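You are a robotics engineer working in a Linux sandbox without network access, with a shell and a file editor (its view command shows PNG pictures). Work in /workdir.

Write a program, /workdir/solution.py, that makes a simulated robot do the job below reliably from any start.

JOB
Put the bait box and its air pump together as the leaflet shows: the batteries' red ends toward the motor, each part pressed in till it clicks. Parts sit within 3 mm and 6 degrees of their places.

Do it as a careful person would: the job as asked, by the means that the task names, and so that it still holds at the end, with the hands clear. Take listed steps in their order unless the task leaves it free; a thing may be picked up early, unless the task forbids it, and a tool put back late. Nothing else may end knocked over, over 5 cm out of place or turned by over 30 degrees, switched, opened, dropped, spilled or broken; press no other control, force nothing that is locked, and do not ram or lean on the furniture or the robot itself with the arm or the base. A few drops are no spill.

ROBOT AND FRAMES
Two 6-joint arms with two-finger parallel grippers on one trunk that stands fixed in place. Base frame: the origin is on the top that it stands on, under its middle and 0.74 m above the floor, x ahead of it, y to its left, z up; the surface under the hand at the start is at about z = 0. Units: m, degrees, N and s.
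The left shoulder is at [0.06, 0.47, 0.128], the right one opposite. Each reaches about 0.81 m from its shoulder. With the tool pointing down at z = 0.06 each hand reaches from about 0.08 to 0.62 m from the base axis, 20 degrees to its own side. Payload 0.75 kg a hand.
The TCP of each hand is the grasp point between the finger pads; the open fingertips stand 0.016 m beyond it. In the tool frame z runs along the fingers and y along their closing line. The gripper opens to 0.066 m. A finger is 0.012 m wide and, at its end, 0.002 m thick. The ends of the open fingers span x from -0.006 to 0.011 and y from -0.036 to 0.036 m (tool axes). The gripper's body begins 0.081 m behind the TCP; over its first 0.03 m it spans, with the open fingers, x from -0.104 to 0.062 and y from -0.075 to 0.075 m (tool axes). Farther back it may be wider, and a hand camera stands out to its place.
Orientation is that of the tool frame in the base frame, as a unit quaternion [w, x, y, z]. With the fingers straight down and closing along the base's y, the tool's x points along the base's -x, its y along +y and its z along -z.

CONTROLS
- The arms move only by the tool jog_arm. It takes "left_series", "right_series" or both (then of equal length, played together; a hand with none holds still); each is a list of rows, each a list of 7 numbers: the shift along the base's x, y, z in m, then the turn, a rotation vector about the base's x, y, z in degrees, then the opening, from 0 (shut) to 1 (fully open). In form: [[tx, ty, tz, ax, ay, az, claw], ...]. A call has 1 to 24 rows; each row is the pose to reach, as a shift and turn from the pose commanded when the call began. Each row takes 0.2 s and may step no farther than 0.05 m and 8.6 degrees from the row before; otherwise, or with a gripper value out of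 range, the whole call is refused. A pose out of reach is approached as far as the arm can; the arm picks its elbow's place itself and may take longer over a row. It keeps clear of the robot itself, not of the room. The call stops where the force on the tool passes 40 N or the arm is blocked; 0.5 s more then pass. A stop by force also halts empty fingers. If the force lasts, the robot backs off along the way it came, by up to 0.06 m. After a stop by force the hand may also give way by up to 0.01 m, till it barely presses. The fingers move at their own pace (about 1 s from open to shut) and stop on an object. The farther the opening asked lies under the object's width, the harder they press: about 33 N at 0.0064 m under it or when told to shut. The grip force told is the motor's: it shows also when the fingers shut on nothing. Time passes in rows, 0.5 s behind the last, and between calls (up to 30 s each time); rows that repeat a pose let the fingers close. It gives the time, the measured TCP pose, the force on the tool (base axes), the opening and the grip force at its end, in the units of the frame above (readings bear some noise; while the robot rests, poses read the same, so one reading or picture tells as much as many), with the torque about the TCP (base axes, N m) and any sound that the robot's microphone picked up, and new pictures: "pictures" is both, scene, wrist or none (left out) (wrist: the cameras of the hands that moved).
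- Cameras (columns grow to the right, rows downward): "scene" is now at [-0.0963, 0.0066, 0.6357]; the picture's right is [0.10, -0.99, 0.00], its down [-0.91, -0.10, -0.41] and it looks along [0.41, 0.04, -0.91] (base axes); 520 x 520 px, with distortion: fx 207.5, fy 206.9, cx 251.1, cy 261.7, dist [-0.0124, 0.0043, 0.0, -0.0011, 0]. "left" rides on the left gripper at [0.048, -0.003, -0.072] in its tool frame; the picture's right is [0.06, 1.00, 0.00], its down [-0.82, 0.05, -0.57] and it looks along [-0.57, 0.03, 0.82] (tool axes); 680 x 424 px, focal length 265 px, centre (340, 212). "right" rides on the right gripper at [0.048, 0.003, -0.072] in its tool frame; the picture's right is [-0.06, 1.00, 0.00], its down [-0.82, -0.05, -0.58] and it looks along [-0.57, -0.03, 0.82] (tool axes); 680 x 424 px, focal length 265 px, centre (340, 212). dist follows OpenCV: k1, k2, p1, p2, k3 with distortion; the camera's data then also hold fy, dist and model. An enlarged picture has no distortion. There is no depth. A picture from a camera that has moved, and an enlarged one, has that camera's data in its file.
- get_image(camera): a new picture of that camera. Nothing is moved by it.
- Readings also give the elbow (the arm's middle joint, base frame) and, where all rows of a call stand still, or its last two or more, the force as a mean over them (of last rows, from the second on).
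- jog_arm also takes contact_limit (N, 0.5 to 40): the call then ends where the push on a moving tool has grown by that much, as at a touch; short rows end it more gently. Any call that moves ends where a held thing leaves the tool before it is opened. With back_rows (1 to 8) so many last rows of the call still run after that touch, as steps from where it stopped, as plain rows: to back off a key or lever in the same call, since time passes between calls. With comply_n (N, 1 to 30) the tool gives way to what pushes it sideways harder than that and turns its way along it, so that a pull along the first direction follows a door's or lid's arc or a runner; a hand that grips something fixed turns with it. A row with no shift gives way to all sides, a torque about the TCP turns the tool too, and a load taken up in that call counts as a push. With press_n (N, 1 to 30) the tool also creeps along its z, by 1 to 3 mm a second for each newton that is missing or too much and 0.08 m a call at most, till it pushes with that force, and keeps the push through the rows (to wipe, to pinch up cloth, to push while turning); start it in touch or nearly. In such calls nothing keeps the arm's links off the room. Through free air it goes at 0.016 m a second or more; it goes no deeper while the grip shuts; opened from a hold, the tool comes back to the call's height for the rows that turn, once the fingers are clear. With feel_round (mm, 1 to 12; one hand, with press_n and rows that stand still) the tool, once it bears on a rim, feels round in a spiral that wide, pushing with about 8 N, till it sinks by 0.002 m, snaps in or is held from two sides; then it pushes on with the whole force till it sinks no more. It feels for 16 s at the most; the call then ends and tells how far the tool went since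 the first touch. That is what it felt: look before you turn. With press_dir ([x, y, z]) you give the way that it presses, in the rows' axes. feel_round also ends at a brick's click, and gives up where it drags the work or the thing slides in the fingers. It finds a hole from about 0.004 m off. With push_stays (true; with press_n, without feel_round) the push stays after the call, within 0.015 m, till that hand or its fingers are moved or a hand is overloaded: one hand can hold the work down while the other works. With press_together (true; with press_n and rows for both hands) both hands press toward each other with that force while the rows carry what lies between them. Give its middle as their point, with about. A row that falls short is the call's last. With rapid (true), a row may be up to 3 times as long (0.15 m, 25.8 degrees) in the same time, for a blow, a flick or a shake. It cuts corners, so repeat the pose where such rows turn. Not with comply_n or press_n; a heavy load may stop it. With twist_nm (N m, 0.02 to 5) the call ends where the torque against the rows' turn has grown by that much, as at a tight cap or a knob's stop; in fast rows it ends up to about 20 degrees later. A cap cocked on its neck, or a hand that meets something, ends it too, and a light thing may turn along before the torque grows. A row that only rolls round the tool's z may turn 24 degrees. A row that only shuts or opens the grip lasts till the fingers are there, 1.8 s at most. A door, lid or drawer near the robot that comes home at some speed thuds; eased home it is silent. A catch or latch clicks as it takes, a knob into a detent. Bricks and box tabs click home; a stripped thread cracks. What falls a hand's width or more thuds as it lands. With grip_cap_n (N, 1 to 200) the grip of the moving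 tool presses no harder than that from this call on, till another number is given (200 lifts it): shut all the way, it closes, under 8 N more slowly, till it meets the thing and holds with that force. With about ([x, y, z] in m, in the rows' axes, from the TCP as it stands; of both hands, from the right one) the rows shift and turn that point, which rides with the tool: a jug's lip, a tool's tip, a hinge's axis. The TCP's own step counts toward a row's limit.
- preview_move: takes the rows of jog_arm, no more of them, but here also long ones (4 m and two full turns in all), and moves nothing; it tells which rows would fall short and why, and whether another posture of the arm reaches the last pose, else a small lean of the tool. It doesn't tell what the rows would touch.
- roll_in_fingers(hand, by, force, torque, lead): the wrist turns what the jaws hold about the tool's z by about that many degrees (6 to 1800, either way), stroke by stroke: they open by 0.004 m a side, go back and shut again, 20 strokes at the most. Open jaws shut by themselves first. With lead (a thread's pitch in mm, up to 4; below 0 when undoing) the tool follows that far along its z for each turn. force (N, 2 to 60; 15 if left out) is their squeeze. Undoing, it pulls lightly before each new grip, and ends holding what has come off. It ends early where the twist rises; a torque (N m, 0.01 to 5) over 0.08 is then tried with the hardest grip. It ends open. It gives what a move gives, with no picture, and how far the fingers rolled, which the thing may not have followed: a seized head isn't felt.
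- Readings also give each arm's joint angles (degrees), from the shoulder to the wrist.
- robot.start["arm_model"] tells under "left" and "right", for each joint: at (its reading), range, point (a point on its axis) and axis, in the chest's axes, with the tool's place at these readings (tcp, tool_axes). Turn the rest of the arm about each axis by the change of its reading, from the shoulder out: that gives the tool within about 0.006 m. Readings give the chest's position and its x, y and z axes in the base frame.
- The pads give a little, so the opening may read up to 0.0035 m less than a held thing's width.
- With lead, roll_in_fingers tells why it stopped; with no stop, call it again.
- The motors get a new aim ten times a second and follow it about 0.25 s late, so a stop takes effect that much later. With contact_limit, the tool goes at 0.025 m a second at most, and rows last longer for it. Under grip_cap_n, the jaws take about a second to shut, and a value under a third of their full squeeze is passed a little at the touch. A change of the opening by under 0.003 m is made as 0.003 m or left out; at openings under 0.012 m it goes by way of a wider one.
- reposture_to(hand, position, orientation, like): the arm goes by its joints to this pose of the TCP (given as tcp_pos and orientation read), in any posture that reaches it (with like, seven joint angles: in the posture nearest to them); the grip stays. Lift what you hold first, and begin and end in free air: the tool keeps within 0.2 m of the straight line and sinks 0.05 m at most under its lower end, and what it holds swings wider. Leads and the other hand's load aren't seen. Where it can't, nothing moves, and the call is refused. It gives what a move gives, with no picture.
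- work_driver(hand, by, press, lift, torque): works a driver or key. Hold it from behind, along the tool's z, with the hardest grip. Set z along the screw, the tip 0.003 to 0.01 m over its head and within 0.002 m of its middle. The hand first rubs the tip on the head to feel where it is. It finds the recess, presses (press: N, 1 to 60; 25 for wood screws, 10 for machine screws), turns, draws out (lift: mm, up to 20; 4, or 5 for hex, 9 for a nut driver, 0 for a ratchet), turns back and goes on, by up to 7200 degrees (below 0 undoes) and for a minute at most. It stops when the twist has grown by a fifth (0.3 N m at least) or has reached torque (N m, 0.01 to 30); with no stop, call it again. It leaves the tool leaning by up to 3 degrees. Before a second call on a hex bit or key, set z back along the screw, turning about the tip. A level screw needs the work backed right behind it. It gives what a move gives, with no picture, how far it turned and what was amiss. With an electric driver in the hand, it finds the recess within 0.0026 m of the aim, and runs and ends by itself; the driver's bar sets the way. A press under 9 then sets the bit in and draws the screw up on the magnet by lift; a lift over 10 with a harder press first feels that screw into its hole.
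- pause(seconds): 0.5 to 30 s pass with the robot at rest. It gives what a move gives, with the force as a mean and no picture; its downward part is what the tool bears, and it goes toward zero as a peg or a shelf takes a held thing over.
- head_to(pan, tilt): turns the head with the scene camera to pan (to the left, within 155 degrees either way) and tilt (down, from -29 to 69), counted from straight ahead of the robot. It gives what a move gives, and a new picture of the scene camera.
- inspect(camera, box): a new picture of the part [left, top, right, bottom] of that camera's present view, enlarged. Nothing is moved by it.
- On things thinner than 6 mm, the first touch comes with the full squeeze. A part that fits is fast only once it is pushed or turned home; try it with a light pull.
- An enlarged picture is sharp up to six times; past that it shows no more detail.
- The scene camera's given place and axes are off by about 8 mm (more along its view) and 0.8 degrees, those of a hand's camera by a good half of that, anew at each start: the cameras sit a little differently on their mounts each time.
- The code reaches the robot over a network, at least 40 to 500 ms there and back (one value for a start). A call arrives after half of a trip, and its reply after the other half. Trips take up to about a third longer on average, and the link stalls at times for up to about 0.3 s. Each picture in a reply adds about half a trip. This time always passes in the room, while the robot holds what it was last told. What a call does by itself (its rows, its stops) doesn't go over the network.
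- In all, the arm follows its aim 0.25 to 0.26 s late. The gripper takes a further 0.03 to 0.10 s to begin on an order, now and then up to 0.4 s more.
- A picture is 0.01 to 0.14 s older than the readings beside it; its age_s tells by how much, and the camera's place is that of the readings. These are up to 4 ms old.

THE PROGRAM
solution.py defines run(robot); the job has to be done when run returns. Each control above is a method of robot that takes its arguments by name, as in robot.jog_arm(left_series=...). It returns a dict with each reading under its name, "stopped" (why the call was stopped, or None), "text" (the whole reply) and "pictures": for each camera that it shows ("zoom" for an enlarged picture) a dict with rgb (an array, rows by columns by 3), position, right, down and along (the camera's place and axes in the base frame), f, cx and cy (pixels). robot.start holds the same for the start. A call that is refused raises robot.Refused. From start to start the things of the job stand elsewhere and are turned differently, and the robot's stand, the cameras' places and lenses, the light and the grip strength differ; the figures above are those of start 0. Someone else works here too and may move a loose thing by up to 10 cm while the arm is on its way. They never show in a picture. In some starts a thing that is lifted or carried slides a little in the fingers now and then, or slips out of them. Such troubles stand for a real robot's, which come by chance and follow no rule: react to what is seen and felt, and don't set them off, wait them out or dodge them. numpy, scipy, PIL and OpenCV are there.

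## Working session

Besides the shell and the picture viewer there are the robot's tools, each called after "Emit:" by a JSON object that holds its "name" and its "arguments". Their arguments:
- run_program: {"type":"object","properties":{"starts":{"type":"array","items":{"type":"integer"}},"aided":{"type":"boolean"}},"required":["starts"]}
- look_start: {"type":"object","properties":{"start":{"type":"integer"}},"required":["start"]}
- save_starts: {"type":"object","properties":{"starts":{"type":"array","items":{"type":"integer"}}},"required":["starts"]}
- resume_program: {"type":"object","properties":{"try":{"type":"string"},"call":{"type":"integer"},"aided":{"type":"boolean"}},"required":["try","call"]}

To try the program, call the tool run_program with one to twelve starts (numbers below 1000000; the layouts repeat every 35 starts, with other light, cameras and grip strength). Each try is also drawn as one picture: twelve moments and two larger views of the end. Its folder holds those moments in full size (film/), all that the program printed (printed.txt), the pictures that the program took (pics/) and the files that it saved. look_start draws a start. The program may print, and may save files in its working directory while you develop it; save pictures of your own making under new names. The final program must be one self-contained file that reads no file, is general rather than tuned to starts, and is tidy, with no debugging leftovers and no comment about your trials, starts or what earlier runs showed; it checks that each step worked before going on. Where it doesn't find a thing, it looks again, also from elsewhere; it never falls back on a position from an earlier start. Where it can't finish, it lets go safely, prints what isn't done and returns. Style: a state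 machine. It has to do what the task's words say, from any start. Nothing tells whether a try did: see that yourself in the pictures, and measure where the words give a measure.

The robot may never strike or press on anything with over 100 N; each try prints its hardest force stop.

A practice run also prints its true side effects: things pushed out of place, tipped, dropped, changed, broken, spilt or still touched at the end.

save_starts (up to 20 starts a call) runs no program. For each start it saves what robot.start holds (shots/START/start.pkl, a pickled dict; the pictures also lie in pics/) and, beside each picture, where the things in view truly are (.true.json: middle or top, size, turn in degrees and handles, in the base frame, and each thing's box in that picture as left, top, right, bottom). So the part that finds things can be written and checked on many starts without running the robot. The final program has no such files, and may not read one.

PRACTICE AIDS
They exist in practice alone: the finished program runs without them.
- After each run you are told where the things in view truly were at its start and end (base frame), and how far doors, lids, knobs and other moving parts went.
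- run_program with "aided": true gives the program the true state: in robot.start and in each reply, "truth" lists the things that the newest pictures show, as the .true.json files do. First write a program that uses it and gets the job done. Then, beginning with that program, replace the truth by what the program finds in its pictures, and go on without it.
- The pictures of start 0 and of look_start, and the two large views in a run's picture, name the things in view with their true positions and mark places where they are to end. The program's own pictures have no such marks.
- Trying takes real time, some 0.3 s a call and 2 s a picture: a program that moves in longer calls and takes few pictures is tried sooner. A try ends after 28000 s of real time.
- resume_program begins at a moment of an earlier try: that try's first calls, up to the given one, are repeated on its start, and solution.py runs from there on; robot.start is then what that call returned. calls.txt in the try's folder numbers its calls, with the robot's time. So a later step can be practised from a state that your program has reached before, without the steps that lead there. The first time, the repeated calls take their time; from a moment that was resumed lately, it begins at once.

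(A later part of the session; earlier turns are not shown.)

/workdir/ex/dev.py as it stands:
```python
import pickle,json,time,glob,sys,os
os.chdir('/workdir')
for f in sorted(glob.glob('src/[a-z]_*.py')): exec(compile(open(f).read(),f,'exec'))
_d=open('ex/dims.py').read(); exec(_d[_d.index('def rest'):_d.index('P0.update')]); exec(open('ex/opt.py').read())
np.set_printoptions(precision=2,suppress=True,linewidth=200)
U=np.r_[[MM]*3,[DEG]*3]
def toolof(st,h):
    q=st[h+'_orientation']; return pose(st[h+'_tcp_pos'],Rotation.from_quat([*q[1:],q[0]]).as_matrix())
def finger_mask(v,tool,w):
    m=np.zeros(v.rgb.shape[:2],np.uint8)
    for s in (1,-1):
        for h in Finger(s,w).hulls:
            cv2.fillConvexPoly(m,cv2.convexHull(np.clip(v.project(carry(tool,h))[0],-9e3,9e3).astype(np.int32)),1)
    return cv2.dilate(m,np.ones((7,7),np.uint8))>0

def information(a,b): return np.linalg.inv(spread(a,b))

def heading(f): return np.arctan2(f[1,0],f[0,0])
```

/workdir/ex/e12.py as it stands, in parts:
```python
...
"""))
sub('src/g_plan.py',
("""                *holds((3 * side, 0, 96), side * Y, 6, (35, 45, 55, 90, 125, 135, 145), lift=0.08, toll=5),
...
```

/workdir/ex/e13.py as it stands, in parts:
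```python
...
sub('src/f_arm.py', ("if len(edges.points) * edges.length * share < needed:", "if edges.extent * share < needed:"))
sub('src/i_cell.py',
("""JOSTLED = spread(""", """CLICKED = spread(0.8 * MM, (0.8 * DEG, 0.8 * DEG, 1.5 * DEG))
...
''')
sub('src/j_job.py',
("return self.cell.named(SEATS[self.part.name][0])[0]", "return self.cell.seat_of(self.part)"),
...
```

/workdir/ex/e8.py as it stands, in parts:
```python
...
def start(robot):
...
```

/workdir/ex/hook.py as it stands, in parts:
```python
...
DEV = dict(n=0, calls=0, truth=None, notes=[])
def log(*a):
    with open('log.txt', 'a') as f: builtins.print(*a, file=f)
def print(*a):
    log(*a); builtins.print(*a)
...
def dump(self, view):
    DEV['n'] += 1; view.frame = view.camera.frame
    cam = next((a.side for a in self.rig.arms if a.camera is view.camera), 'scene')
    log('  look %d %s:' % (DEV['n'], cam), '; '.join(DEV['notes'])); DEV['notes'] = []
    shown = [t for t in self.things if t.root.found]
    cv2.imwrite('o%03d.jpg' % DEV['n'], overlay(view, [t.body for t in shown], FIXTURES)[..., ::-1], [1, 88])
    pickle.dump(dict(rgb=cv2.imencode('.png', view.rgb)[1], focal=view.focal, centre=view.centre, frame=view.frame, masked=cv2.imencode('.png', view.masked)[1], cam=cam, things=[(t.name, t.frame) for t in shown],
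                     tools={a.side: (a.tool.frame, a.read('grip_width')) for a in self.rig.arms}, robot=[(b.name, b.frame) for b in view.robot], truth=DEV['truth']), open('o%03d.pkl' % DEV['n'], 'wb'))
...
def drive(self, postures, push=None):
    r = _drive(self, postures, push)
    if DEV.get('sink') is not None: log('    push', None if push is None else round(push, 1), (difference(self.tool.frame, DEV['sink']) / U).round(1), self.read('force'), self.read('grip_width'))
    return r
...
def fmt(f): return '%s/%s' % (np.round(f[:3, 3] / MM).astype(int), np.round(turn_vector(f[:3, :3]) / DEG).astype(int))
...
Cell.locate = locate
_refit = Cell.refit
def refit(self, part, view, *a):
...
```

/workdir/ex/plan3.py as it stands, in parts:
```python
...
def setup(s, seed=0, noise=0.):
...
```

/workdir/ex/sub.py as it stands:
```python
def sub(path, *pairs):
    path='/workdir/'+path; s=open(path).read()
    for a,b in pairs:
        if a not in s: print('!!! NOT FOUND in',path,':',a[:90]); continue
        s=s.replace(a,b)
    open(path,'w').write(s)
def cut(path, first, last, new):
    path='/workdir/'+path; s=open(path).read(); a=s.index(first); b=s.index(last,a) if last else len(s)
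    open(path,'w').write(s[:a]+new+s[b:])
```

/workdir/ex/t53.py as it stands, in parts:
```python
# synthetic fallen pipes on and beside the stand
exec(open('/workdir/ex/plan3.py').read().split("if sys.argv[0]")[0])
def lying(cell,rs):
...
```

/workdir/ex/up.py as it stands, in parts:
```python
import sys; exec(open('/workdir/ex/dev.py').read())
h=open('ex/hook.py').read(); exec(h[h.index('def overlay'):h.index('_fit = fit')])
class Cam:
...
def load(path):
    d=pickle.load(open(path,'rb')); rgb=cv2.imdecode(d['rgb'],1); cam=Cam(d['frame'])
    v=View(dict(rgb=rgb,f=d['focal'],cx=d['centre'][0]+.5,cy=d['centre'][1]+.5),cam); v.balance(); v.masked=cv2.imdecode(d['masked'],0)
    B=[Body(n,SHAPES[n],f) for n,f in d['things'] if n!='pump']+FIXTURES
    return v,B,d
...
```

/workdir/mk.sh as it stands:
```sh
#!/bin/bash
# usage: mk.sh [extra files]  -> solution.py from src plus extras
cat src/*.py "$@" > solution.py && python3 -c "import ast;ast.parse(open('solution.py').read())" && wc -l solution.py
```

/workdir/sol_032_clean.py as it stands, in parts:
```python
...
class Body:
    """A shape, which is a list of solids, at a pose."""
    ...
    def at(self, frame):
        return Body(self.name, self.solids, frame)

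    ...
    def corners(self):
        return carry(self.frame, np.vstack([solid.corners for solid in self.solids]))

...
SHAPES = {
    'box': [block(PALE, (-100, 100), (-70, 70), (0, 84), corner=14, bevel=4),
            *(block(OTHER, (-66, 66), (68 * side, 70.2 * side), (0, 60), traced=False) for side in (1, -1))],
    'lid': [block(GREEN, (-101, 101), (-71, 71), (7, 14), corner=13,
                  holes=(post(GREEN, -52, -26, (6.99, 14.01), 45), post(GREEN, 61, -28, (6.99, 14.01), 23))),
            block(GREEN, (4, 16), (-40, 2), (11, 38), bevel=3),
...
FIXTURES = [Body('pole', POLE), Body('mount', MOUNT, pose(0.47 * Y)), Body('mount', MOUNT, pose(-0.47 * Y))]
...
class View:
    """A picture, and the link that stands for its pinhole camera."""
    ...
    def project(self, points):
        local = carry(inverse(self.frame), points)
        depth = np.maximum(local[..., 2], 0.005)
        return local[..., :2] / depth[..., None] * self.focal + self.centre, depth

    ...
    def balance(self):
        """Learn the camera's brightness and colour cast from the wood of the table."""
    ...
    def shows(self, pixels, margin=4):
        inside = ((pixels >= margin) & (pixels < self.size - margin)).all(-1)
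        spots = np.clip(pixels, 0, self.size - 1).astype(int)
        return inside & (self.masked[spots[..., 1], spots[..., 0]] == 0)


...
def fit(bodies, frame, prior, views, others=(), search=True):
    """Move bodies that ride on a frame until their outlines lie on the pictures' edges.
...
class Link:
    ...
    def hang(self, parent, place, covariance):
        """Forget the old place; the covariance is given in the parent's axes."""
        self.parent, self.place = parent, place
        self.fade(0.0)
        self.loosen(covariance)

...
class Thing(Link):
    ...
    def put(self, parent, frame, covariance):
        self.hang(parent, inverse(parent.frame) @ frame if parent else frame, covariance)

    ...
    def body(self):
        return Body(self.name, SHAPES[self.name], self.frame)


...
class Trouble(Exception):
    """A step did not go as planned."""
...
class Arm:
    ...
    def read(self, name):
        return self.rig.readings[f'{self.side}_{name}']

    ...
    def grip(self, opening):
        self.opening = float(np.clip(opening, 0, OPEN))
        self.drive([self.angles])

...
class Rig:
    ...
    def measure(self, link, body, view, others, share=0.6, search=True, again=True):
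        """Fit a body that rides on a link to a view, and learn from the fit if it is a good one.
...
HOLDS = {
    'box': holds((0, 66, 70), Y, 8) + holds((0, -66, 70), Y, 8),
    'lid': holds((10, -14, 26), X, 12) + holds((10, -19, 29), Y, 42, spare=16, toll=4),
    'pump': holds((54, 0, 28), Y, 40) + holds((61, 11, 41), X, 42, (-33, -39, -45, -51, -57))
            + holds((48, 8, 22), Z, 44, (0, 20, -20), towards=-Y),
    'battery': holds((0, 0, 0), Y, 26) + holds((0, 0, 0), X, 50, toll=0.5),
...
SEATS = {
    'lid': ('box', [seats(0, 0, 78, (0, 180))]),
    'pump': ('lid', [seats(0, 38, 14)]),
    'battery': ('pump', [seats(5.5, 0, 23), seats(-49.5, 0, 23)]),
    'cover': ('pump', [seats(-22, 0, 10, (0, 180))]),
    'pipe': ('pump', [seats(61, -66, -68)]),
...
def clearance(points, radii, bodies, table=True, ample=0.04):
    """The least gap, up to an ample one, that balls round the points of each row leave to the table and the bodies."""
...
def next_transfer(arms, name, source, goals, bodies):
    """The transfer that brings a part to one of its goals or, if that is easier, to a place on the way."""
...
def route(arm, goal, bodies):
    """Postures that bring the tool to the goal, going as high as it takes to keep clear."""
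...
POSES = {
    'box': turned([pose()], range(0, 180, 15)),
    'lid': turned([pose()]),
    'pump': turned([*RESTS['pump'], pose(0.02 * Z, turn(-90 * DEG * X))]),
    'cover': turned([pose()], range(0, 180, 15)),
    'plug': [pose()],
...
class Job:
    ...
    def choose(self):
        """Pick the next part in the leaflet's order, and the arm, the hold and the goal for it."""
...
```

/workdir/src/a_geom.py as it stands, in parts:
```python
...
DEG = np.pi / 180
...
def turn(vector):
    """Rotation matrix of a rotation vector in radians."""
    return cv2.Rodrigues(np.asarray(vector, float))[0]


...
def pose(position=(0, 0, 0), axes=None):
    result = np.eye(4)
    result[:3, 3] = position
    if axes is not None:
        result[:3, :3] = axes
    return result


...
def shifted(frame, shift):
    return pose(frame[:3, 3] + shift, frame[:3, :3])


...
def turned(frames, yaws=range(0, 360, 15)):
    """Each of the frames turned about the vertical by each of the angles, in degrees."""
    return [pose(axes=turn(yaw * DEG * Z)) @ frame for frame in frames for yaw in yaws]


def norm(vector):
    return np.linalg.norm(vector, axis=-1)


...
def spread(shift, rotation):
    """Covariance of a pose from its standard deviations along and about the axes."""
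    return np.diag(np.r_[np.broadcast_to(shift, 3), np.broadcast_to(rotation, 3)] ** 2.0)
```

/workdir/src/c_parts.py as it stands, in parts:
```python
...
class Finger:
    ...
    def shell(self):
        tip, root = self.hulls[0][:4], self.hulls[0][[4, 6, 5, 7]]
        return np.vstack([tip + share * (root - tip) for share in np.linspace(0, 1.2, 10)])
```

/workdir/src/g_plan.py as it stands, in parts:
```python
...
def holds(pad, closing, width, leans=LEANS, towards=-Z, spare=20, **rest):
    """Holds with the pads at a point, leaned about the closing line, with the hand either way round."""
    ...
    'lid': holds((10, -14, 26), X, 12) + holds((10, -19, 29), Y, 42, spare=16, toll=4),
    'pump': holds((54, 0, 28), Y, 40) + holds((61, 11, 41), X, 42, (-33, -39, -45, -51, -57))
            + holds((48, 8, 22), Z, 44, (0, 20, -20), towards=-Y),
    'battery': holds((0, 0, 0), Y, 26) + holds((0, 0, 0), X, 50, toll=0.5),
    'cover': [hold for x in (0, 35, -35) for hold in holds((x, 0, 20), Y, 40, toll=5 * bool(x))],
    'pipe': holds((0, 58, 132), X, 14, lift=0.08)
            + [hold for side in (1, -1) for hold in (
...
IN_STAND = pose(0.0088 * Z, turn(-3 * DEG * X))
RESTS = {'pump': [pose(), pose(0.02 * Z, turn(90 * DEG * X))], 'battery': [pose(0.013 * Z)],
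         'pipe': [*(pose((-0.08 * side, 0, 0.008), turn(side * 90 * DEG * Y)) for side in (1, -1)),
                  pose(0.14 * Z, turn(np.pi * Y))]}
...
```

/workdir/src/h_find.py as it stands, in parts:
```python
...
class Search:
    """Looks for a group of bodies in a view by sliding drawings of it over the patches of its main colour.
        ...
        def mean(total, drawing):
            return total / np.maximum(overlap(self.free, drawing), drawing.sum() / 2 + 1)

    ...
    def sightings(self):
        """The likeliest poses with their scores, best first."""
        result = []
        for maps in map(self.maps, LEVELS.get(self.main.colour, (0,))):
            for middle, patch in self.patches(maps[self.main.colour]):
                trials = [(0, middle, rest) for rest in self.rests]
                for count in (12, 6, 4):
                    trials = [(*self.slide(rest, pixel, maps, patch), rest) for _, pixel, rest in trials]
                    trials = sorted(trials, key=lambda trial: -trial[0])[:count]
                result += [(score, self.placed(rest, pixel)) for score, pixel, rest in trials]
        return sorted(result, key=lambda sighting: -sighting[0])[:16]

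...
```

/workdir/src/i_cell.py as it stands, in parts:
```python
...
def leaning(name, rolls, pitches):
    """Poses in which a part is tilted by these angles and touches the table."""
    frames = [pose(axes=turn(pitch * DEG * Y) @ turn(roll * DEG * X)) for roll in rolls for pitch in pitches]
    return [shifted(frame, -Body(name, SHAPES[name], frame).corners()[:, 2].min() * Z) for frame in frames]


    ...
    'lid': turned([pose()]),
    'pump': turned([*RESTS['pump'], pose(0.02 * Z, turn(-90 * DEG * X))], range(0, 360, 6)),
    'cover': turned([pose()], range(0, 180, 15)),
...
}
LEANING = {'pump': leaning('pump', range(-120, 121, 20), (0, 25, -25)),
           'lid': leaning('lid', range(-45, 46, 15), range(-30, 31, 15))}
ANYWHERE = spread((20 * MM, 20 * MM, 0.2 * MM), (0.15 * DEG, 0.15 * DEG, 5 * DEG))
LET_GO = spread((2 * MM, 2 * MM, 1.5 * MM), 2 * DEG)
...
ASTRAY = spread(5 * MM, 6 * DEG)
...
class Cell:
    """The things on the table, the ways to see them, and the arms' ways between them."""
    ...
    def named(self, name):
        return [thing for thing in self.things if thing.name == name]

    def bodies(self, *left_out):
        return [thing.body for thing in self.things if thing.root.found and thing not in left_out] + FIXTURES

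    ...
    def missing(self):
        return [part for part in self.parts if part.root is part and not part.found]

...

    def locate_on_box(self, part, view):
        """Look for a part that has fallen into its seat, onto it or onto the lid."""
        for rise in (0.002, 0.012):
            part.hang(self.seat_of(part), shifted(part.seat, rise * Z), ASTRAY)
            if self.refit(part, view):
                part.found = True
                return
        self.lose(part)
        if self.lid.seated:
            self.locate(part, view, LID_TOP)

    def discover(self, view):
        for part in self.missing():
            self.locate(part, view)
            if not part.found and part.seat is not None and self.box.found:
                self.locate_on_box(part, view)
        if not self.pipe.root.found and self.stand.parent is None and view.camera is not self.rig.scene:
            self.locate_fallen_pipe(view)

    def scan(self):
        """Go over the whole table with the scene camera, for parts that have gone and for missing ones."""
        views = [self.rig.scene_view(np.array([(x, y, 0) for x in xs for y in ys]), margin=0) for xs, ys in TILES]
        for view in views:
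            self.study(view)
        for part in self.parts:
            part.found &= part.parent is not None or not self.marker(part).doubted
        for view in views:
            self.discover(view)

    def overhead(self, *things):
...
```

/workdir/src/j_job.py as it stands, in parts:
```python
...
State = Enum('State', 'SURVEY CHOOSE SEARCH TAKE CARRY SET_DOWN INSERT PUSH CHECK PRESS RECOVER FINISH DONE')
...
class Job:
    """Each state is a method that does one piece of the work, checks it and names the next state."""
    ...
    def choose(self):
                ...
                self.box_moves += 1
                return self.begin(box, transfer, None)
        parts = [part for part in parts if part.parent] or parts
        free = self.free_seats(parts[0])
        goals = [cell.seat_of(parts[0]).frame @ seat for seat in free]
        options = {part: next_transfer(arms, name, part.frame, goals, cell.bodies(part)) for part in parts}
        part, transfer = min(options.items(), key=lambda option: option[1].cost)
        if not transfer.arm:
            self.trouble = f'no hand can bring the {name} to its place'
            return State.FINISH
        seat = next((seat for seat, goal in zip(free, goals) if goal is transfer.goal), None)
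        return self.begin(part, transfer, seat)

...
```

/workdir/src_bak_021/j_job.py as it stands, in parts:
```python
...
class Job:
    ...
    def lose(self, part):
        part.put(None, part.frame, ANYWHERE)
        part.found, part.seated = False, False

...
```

```bash
cd /workdir && python3 - <<'EOF'
exec(open('ex/sub.py').read())
sub('src/h_find.py',
('''        result = []
        for maps in map(''','''        result, few = [], 2 + len(self.rests) // 400
        for maps in map('''),
("for count in (12, 6, 4):","for count in (6 * few, 3 * few, 2 * few):"))
sub('src/i_cell.py',
('''    return [shifted(frame, -Body(name, SHAPES[name], frame).corners()[:, 2].min() * Z) for frame in frames]
''','''    return [shifted(frame, -Body(name, SHAPES[name], frame).corners()[:, 2].min() * Z) for frame in frames]
'''),
('''LEANING = {'pump': leaning('pump', range(-120, 121, 20), (0, 25, -25)),
           'lid': leaning('lid', range(-45, 46, 15), range(-30, 31, 15))}
''','''LEANING = {'pump': turned(leaning('pump', range(-120, 121, 20), (0, 25, -25)), range(0, 360, 8)),
           'lid': turned(leaning('lid', range(-45, 46, 15), range(-45, 46, 15)))}
'''),
('''    def locate_on_box(''','''    def locate_leaning(self, part, view):
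        """Look for a part that has come to rest on an edge or against something."""
        view.frame, others = view.camera.frame, self.bodies()
        fits = [fit([part.body.at(frame)], frame, np.linalg.inv(2 * ASTRAY), [view], others)
                for _, frame in Search(view, [part.body.at(pose())], LEANING[part.name], others).sightings()]
        best = max(fits, key=lambda result: result.share * result.length, default=None)
        if best and best.length > 0.3:
            part.hang(None, best.frame, ASTRAY)
            part.found = bool(self.rig.measure(part, part.body, view, others, share=0.75, search=False))
            part.doubted = False

    def locate_on_box('''),
('''        for view in views:
            self.discover(view)
''','''        for view in views:
            self.discover(view)
        for view in views:
            for part in self.missing():
                if part.name in LEANING:
                    self.locate_leaning(part, view)
'''))
sub('src/g_plan.py',
('''    'pump': holds((54, 0, 28), Y, 40) + holds((61, 11, 41), X, 42, (-33, -39, -45, -51, -57))
            + holds((48, 8, 22), Z, 44, (0, 20, -20), towards=-Y),
''','''    'pump': holds((54, 0, 28), Y, 40)
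            + [hold for side, toll in ((1, 0), (-1, 3)) for hold in (
                *holds((61, 11 * side, 41), X, 42, -side * np.arange(33, 58, 6), toll=toll),
                *holds((48, 8 * side, 22), Z, 44, (0, 20, -20), towards=-side * Y, toll=toll))],
'''))
EOF
cat ex/plan3.py | head -50; cat ex/drop.py ex/drop2.py
```

```text
__name__='x'; exec(open('/workdir/ex/plan_test.py').read())
def setup(s, seed=0, noise=0.):
    rig,B=world(s); job=Job(rig.robot); cell=job.cell; rs=np.random.default_rng(seed); used=[]
    for t in cell.things:
        b=next((b for b in B if b.name==t.name and b not in used),None)
        if b is None:
            if t.name=='leaflet': t.hang(None,pose((0.56,0.02,0),turn(-90*DEG*Z)),spread(0,0)); t.found=True
            continue
        used.append(b)
        if t.name=='stand': continue
        t.hang(None,nudged(b.frame,np.r_[rs.normal(size=2)*noise*MM,0,0,0,rs.normal()*noise*DEG/3]),spread(0,0)); t.found=True
    return job
def play(job):
    cell=job.cell; row=[]
    for i in range(25):
        st=job.choose()
        if st is not State.TAKE: break
        p=job.part
        c=effort([job.arm],[job.hold],[p.frame],cell.bodies(p)).min()+effort([job.arm],[job.hold],[job.goal],cell.bodies(p)).min()
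        row.append('%s%s%d%s%.0f'%(p.name[:3],job.arm.side[0].upper(),HOLDS[p.name].index(job.hold),':' if p.seat is not None else '~',c))
        if p is cell.box: row[-1]+='(%d,%d)'%(norm((job.goal-p.frame)[:2,3])/MM,difference(job.goal,p.frame)[5]/DEG)
        if cell.stand.parent is p: cell.stand.put(None,cell.stand.frame,spread(0,0)); cell.stand.found=True
        if p.seat is None: p.put(None,job.goal,spread(0,0))
        else: p.put(job.parent,job.target,spread(0,0)); p.seated=True
    return row, all(p.seated for p in cell.parts[1:])
if sys.argv[0].endswith('plan3.py'):
    noise=float(sys.argv[1])
    for s in map(int,sys.argv[2:]):
        t0=time.time(); job=setup(s,s,noise); row,ok=play(job); lid=job.cell.lid.frame
        print('%2d'%s,'ok  ' if ok else 'FAIL',' '.join(row),'lid(%.2f,%.2f,%d)'%(*lid[:2,3],heading(lid)/DEG),'%.0fs'%(time.time()-t0),flush=True)

# ===== practice only: let chosen parts fall once while they are carried
_travel = Cell.travel
def travel(self, arm, goal, then=None):
    if 'drops' not in DEV:
        rs = DEV['rs'] = np.random.default_rng(int(self.rig.robot.start['pictures']['scene']['rgb'].sum()))
        DEV['drops'] = ['pipe', str(rs.choice(['pump', 'cover', 'plug', 'pump', 'cover', 'lid']))]
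    if arm.load and arm.load.name in DEV['drops']:
        DEV['drops'].remove(arm.load.name)
        postures = route(arm, goal, self.bodies(arm.load))
        n = int(DEV['rs'].integers(0, min(6, len(postures))))
        if n: arm.drive(postures[:n])
        log('  FORCED DROP at', fmt(arm.load.frame))
        arm.grip(arm.read('grip_width') + 0.02); arm.grip(0)
        raise Trouble('dropped on purpose')
    return _travel(self, arm, goal, then)
Cell.travel = travel


# ===== practice only: let chosen parts fall once over their seats
_insert = Job.insert
def insert(self):
    if 'drops' not in DEV:
        rs = DEV['rs'] = np.random.default_rng(int(self.rig.robot.start['pictures']['scene']['rgb'].sum()))
        DEV['drops'] = [str(n) for n in rs.choice(['lid', 'pump', 'battery', 'cover', 'pipe', 'plug'], 3, replace=False)]
    arm = self.arm
    if self.part.name in DEV['drops']:
        DEV['drops'].remove(self.part.name)
        arm.settle(self.over_target(DEV['rs'].uniform(PASSAGES[self.part.name][0][0] * MM, self.height)), sideways=4 * MM, angle=3 * DEG)
        log('  FORCED DROP at', (self.height / MM).round()); DEV['story'].append('DROP%d' % (self.height / MM))
        arm.grip(arm.read('grip_width') + 0.02); arm.move(arm.tool.frame @ pose(-0.03 * Z)); arm.grip(0)
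        raise Trouble('dropped on purpose')
    return _insert(self)
Job.insert = insert
```

```bash
cd /workdir && nproc && cat > ex/plan5.py <<'EOF'
import sys; ARGS=sys.argv[1:]; exec(open('/workdir/ex/plan3.py').read())
roll=float(ARGS[0]); res=[]
for s in map(int,ARGS[1:]):
    job=setup(s); cell=job.cell
    while not cell.lid.seated:
        job.choose(); p=job.part
        if p.seat is None: p.put(None,job.goal,spread(0,0))
        else: p.put(job.parent,job.target,spread(0,0)); p.seated=True
    pump=cell.named('pump')[0]; home=pump.frame; rs=np.random.default_rng(s); goal=cell.lid.frame@SEATS['pump'][1][0][0]
    for k in range(6):
        while True:
            f=pose(home[:3,3]*[1,1,0]+np.r_[rs.normal(size=2)*0.04,0],turn((heading(home)+rs.normal()*0.5)*Z))@leaning('pump',[roll],[0])[0]
            if clearance(pump.body.at(f).shell()[None],0,cell.bodies(pump),table=False)[0]>0.003: break
        chain_=[]
        for i in range(5):
            t=next_transfer(cell.rig.arms,'pump',f,[goal],cell.bodies(pump))
            if not t.arm: chain_.append('X'); break
            chain_.append('%s%d'%(t.arm.side[0],HOLDS['pump'].index(t.hold))); f=t.goal
            if t.goal is goal: break
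        res.append('-'.join(chain_))
print(roll,'fail %d/%d'%(sum('X' in r for r in res),len(res)),' '.join(res))
EOF
for r in -90 -53 0 25 53 90; do (OMP_NUM_THREADS=1 timeout 560 python3 ex/plan5.py $r 0 1 2 3 4 5 6 7 > /tmp/p5_$r.txt 2>&1 &) ; done; sleep 200; cat /tmp/p5_*.txt
```

```text
2
0.0 fail 0/48 r0 r0 r1 r0 r0 r0 r3-l1 r0-l14 r3-l1 r3-l1 r3-l1 r3-l1 r3 r3 r3 r1 r3 r1 r15 r1 r1 r1 r3 r3 r1 r1 r1 r1 r1 r1 r0 r0 r0 r5 r11 r1 r5-r2 r3 r2 r2 r3 r2 r1 r0 r0 r0 r3 r0
```

```bash
sleep 300; cat /tmp/p5_*.txt; pgrep -fc plan5
```

```text
-53.0 fail 3/48 r30-r0 r30-r0 r36-r0 r30-r0 r31-r1 r30-r0 r31 r31 r31 r31 r31 r31 r32-r3 r30 r36-r3 r30 r32-r3 r31 r31-l3 X X X r30-r2 r30-r2 r33 r31 r30 r31 r31 r31 l30 l31 l30 l30 l30 l30 r30 r31 r30 r30 r31 r32 r33 r31 r32 r33 r31 r31
-90.0 fail 26/48 r39-r0 r39-r0 X X X X r32 r32 r32 r37 r32 r32 X X X X X X r35-l3 X X r34-r2 X X X r39 X r37 r39 l34 l38 l38 X X l38 X r36 r32 X X r38 X X r36 X X X r32
0.0 fail 0/48 r0 r0 r1 r0 r0 r0 r3-l1 r0-l14 r3-l1 r3-l1 r3-l1 r3-l1 r3 r3 r3 r1 r3 r1 r15 r1 r1 r1 r3 r3 r1 r1 r1 r1 r1 r1 r0 r0 r0 r5 r11 r1 r5-r2 r3 r2 r2 r3 r2 r1 r0 r0 r0 r3 r0
25.0 fail 2/48 r14 r14 r14 r14 r15 r14 r16-l1 r16-l1 r16-l1 r16-l1 r16-l1 r16-l1 r15 r15 r14 r15 r14 r15 r15 X r14 X r14 r14 r14 r15 r14 r15 r15 r14 r15 r14 r14 r15 r14 r15 r15-r2 r15-r2 r14-r2 r14-r2 r15-r2 r14-r2 r14-r0 r15-r0 r15-r0 r15-r0 r15-r0 r15-r0
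53.0 fail 2/48 r14 r14 r14 r14 r15 r14 l15 r22-l23 l14 l14 l14 l14 r15 r15 r15 r15 r15 r14 r19 X r14 r14 r14 r14 r14 r15 r14 r15 r17 r14 r14 X r14 r15 r14 r15 r15-r2 r15-r2 r16-r2 r14-r2 r15-r2 r14-r2 r15-r0 r15-r0 r14-r0 r15-r0 r15-r0 r19-r0
90.0 fail 0/48 r15 r15 r17 r15 r25-r15 r15 l23 r24-l21 r28-l18 l21 l19 l21 r18 r21 r19 r18 r24-r18 r18 r27-r17 r18 r18 r18 r17 r17 r19 r24-r18 r23 r24-r18 r24-r18 r24-r18 r24-r15 r25-r18 r17 r26-r15 r24-r15 r24-r15 r19-r2 r20-r2 r24-r18-r2 r20-r2 r19-r2 r24-r18-r2 r21-r2 r24-r18-r0 r21-r2 r21-r2 r19-r0 r21-r2
0
```

```bash
cd /workdir && python3 - <<'EOF'
exec(open('ex/sub.py').read())
sub('src/g_plan.py',("""RESTS = {'pump': [pose(), pose(0.02 * Z, turn(90 * DEG * X))], 'battery': [pose(0.013 * Z)],
""","""RESTS = {'pump': [pose(), *(pose(0.02 * Z, turn(side * 90 * DEG * X)) for side in (1, -1))],
         'battery': [pose(0.013 * Z)],
"""))
sub('src/i_cell.py',("turned([*RESTS['pump'], pose(0.02 * Z, turn(-90 * DEG * X))], range(0, 360, 6))","turned(RESTS['pump'], range(0, 360, 6))"))
EOF
(OMP_NUM_THREADS=1 timeout 560 python3 ex/plan5.py -90 0 1 2 3 4 5 6 7 > /tmp/p5_a.txt 2>&1 &); OMP_NUM_THREADS=1 timeout 560 python3 ex/plan3.py 0 $(seq 0 24); cat /tmp/p5_a.txt
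```

```text
 0 ok   lidL1:0 pumR15:5 batR0:1 batL2:4 covL5:2 pipR0:2 pluR14:1 lid(0.19,0.01,-178) 7s
 1 ok   lidL0:0 pumL21:5 batR0~1 batL3:2 batR17~2 batL4:2 covL0:1 pipR11:4 pluL0:1 lid(0.27,0.05,-11) 16s
 2 ok   lidL0:0 pumR18:4 batR7:4 batR5~1 batR3:2 covL2:1 pipR1:2 pluL1:1 lid(0.26,0.04,-123) 13s
 3 ok   boxL14~0(49,0) lidL1:0 pumR17:4 batR3:5 batL5:5 covL0:1 pipR5:4 pluL30:1 lid(0.15,0.10,-165) 20s
 4 ok   boxL1~0(125,51) lidL0:0 pumR24~0 pumR18:4 batR3:2 batR3:3 covL1:1 pipR1:1 pluL12:1 lid(0.20,0.02,-105) 13s
 5 ok   lidL2:1 pumR17:5 batR1:1 batR26~6 batR0:1 covL4~0 covR1:1 pipR0:1 pluL22:2 lid(0.30,-0.04,176) 12s
 6 ok   lidL2:1 pumR22~4 pumR2:0 batL5:2 batL4:3 covL5:2 pipR7:2 pluL0:1 lid(0.34,0.02,-95) 6s
 7 ok   lidL2:1 pumR21~4 pumR2:0 batL9:5 batL18~2 batL5:2 covL2:1 pipR3:1 pluR28:2 lid(0.29,-0.01,-88) 8s
 8 ok   lidL5:2 pumR24~0 pumL23:5 batR3:2 batR1:2 covL3:1 pipR3:1 pluL35:1 lid(0.22,-0.06,-36) 10s
 9 ok   lidL1:0 pumR24~0 pumR18:5 batR0:2 batR0:3 covL2:2 pipR4:2 pluL0:1 lid(0.21,0.05,163) 10s
10 ok   lidL0:0 pumR19~4 pumR1:0 batR1:1 batR7:4 covL1:1 pipR6:2 pluL0:1 lid(0.17,-0.00,-86) 7s
11 ok   lidL0:0 pumR18~4 pumL0:0 batL0:2 batR0~1 batL1:1 covL0:1 pipR11:4 pluL1:1 lid(0.20,0.11,-17) 16s
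12 ok   boxR15~0(22,21) lidL1:0 pumR17:4 batR0:1 batR14~2 batR2:2 covL0:2 pipR1:2 pluR35:2 lid(0.20,0.02,-165) 31s
13 ok   lidL1:0 pumR25~0 pumR17:5 batR0:1 batR0:4 covL7:3 pipR0:4 pluL21:1 lid(0.19,0.00,180) 18s
14 ok   lidL0:0 pumR25~0 pumL21:4 batL5:2 batR5~1 batL0:1 covL1:1 pipR11:4 pluL0:1 lid(0.20,0.10,-20) 12s
15 ok   lidL2:1 pumR17~6 pumR2:0 batR2:2 batR18~3 batL1:2 covL5:1 pipR3:2 pluR34:2 lid(0.30,0.00,-90) 9s
16 ok   lidL0~0 lidR6:2 pumR24~0 pumR19~4 pumR0:0 batR2:2 batR2:3 covL1~0 covR5:2 pipR2:1 pluR14:1 lid(0.40,-0.08,-106) 11s
17 ok   lidL0:1 pumR27~1 pumR18~4 pumR1:0 batR1:1 batR1~1 batR3:2 covL0:1 pipR1:1 pluL0:1 lid(0.18,-0.01,-86) 10s
18 ok   boxL15~0(59,-6) lidL2:1 pumR25~0 pumR15:5 batL5:2 batL7~3 batR3:2 covL5:2 pipR0:1 pluL0:1 lid(0.27,-0.03,-105) 22s
19 ok   boxL0~0(160,69) lidL2:0 pumR19:4 batR1:1 batR3:2 covL5:2 pipR3:1 pluL0:1 lid(0.22,-0.03,-120) 9s
20 ok   lidL4:0 pumR24~0 pumL21:5 batR5:3 batL15~2 batL1:1 covL0:1 pipR6:2 pluL54:1 lid(0.25,0.00,2) 14s
21 ok   lidL5:1 pumR25~0 pumL21:4 batR0~1 batL1:1 batR5~1 batL5:2 covL4:1 pipR7:3 pluL45:1 lid(0.32,-0.00,-12) 27s
22 ok   boxL1~0(97,-33) lidL1:0 pumR25~0 pumL21:4 batL3:3 batL5:3 covL0:1 pipR6:2 pluL0:1 lid(0.15,0.10,-45) 9s
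23 ok   lidL9:2 pumL21:5 batR1:1 batR1:1 covL5:2 pipR3:1 pluL5:1 lid(0.23,-0.07,-15) 5s
24 ok   lidL1:0 pumR25~0 pumR18:4 batR5~2 batR2:2 batR18~3 batR2:3 covL0:3 pipR1:2 pluL41:1 lid(0.27,0.04,-152) 13s
-90.0 fail 0/48 r39-r0 r39-r0 r44-r36-r0 r40-r36-r0 r40-r36-r0 r40-r36-r0 r32 r32 r32 r37 r32 r32 r40-l36 r40-l36 r41-l36 r41-l36 r40-l36 r41-l36 r35-l3 r41-l32 r41-l32 r34-r2 r40-l32 r40-l32 r41-r35 r39 r40-r35 r37 r39 l34 l38 l38 l42-l32 r40-l35 l38 r40-l35 r36 r32 r40-r35 r40-r35 r38 r40-r35 r40-r35 r36 r40-r35 r40-r35 r40-r35 r32
```

```bash
cd /workdir && cat > ex/reg.py <<'EOF'
import sys; exec(open('/workdir/ex/dev.py').read())
if sys.argv[1]=='old':
    for f in sorted(glob.glob('src_bak_032/[a-z]_*.py')): exec(compile(open(f).read(),f,'exec'))
class Cam:
    def __init__(s,f): s.frame=f; s.colour_cast=0
NAMES = {'bait box lid': 'lid', 'air pump': 'pump', 'battery': 'battery', 'hatch plug': 'plug'}
tot=Counter(); t0=time.time()
for r in sorted(glob.glob('runs/02[56]_*')+glob.glob('runs/03[01]_*')):
    if not os.path.exists(r+'/o003.pkl'): continue
    D=[pickle.load(open(r+'/o%03d.pkl'%n,'rb')) for n in (1,2,3)]
    if not D[0]['truth']: continue
    truth=[(NAMES[t['name']],np.array(t['centre'])) for d in D for t in d['truth'] if t['name'] in NAMES]
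    todo=['box','lid','pump','plug','battery','battery']; B=[Body(n,SHAPES[n],f) for n,f in D[0]['things']]+FIXTURES
    for d in D:
        v=View(dict(rgb=cv2.imdecode(d['rgb'],1),f=d['focal'],cx=d['centre'][0]+.5,cy=d['centre'][1]+.5),Cam(d['frame'])); v.balance()
        for n in list(todo):
            body=Body(n,SHAPES[n]); f=Search(v,[body],POSES[n],B).best()
            if f is None: continue
            if v.shows(v.project(body.at(f).shell())[0]).mean()<0.9: tot['cut']+=1; continue
            todo.remove(n); B.append(body.at(f))
            if n=='box': continue
            c=body.at(f).corners().mean(0); e=min([norm((c-t)[:2]) for m,t in truth if m==n],default=0)
            tot['ok' if e<0.045 else 'WRONG']+=1
            if e>0.045: print(r,'wrong',n,e)
    if todo: print(r,'missing',todo,flush=True)
print(sys.argv[1],tot,time.time()-t0)
EOF
(OMP_NUM_THREADS=1 python3 ex/reg.py old > /tmp/reg_old.txt 2>&1 &); OMP_NUM_THREADS=1 timeout 570 python3 ex/reg.py new; cat /tmp/reg_old.txt
```

```text
runs/026_start119 missing ['battery']
runs/026_start121 missing ['pump', 'battery']
runs/026_start124 missing ['pump']
runs/026_start125 missing ['lid']
runs/030_start154 missing ['battery']
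runs/030_start156 missing ['pump', 'battery']
runs/031_start159 missing ['lid', 'pump']
new Counter({'ok': 195, 'cut': 54}) 154.5224769115448
runs/026_start119 missing ['battery']
runs/026_start121 missing ['pump', 'battery']
runs/026_start124 missing ['pump']
runs/026_start125 missing ['lid']
runs/030_start154 missing ['battery']
runs/030_start156 missing ['pump', 'battery']
runs/031_start159 missing ['lid', 'pump']
old Counter({'ok': 195, 'cut': 57}) 100.99372100830078
```

```bash
cd /workdir && python3 - <<'EOF'
exec(open('ex/sub.py').read())
sub('src/j_job.py',("""            self.trouble = f'no hand can bring the {name} to its place'
            return State.FINISH
""","""            self.trouble = f'no hand can bring the {name} to its place'
            cell.lose(part)
            return State.SEARCH
"""))
EOF
cat > ex/drop3.py <<'EOF'


# ===== practice only: let the pump fall three times while it is carried, and stop once it is seated
_travel = Cell.travel
def travel(self, arm, goal, then=None):
    if 'drops' not in DEV:
        DEV['rs'] = np.random.default_rng(int(self.rig.robot.start['pictures']['scene']['rgb'].sum()))
        DEV['drops'] = ['pump'] * 3
    if arm.load and arm.load.name in DEV['drops']:
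        DEV['drops'].remove(arm.load.name)
        postures = route(arm, goal, self.bodies(arm.load))
        n = int(DEV['rs'].integers(1, max(2, len(postures))))
        arm.drive(postures[:n])
        log('  FORCED DROP at', fmt(arm.load.frame)); DEV['story'].append('DROP')
        arm.grip(arm.read('grip_width') + 0.02); arm.grip(0)
        raise Trouble('dropped on purpose')
    return _travel(self, arm, goal, then)
Cell.travel = travel
_choose = Job.choose
def choose(self):
    return State.FINISH if self.cell.named('pump')[0].seated else _choose(self)
Job.choose = choose
EOF
python3 - <<'EOF'
import os; os.chdir('/workdir')
s=open('ex/hook.py').read()
if 'locate_leaning' not in s:
    s=s.replace("_refit = Cell.refit","""_leaning = Cell.locate_leaning
def locate_leaning(self, thing, view):
    t0 = time.time(); _leaning(self, thing, view)
    log('  leaning', thing.name, thing.found and fmt(thing.frame), '%.1fs' % (time.time() - t0)); dump(self, view); DEV['story'].append('lean' + '-+'[thing.found])
Cell.locate_leaning = locate_leaning
_refit = Cell.refit""")
    open('ex/hook.py','w').write(s)
EOF
./mk.sh ex/hook.py ex/drop3.py
```

```text
2322 solution.py
```

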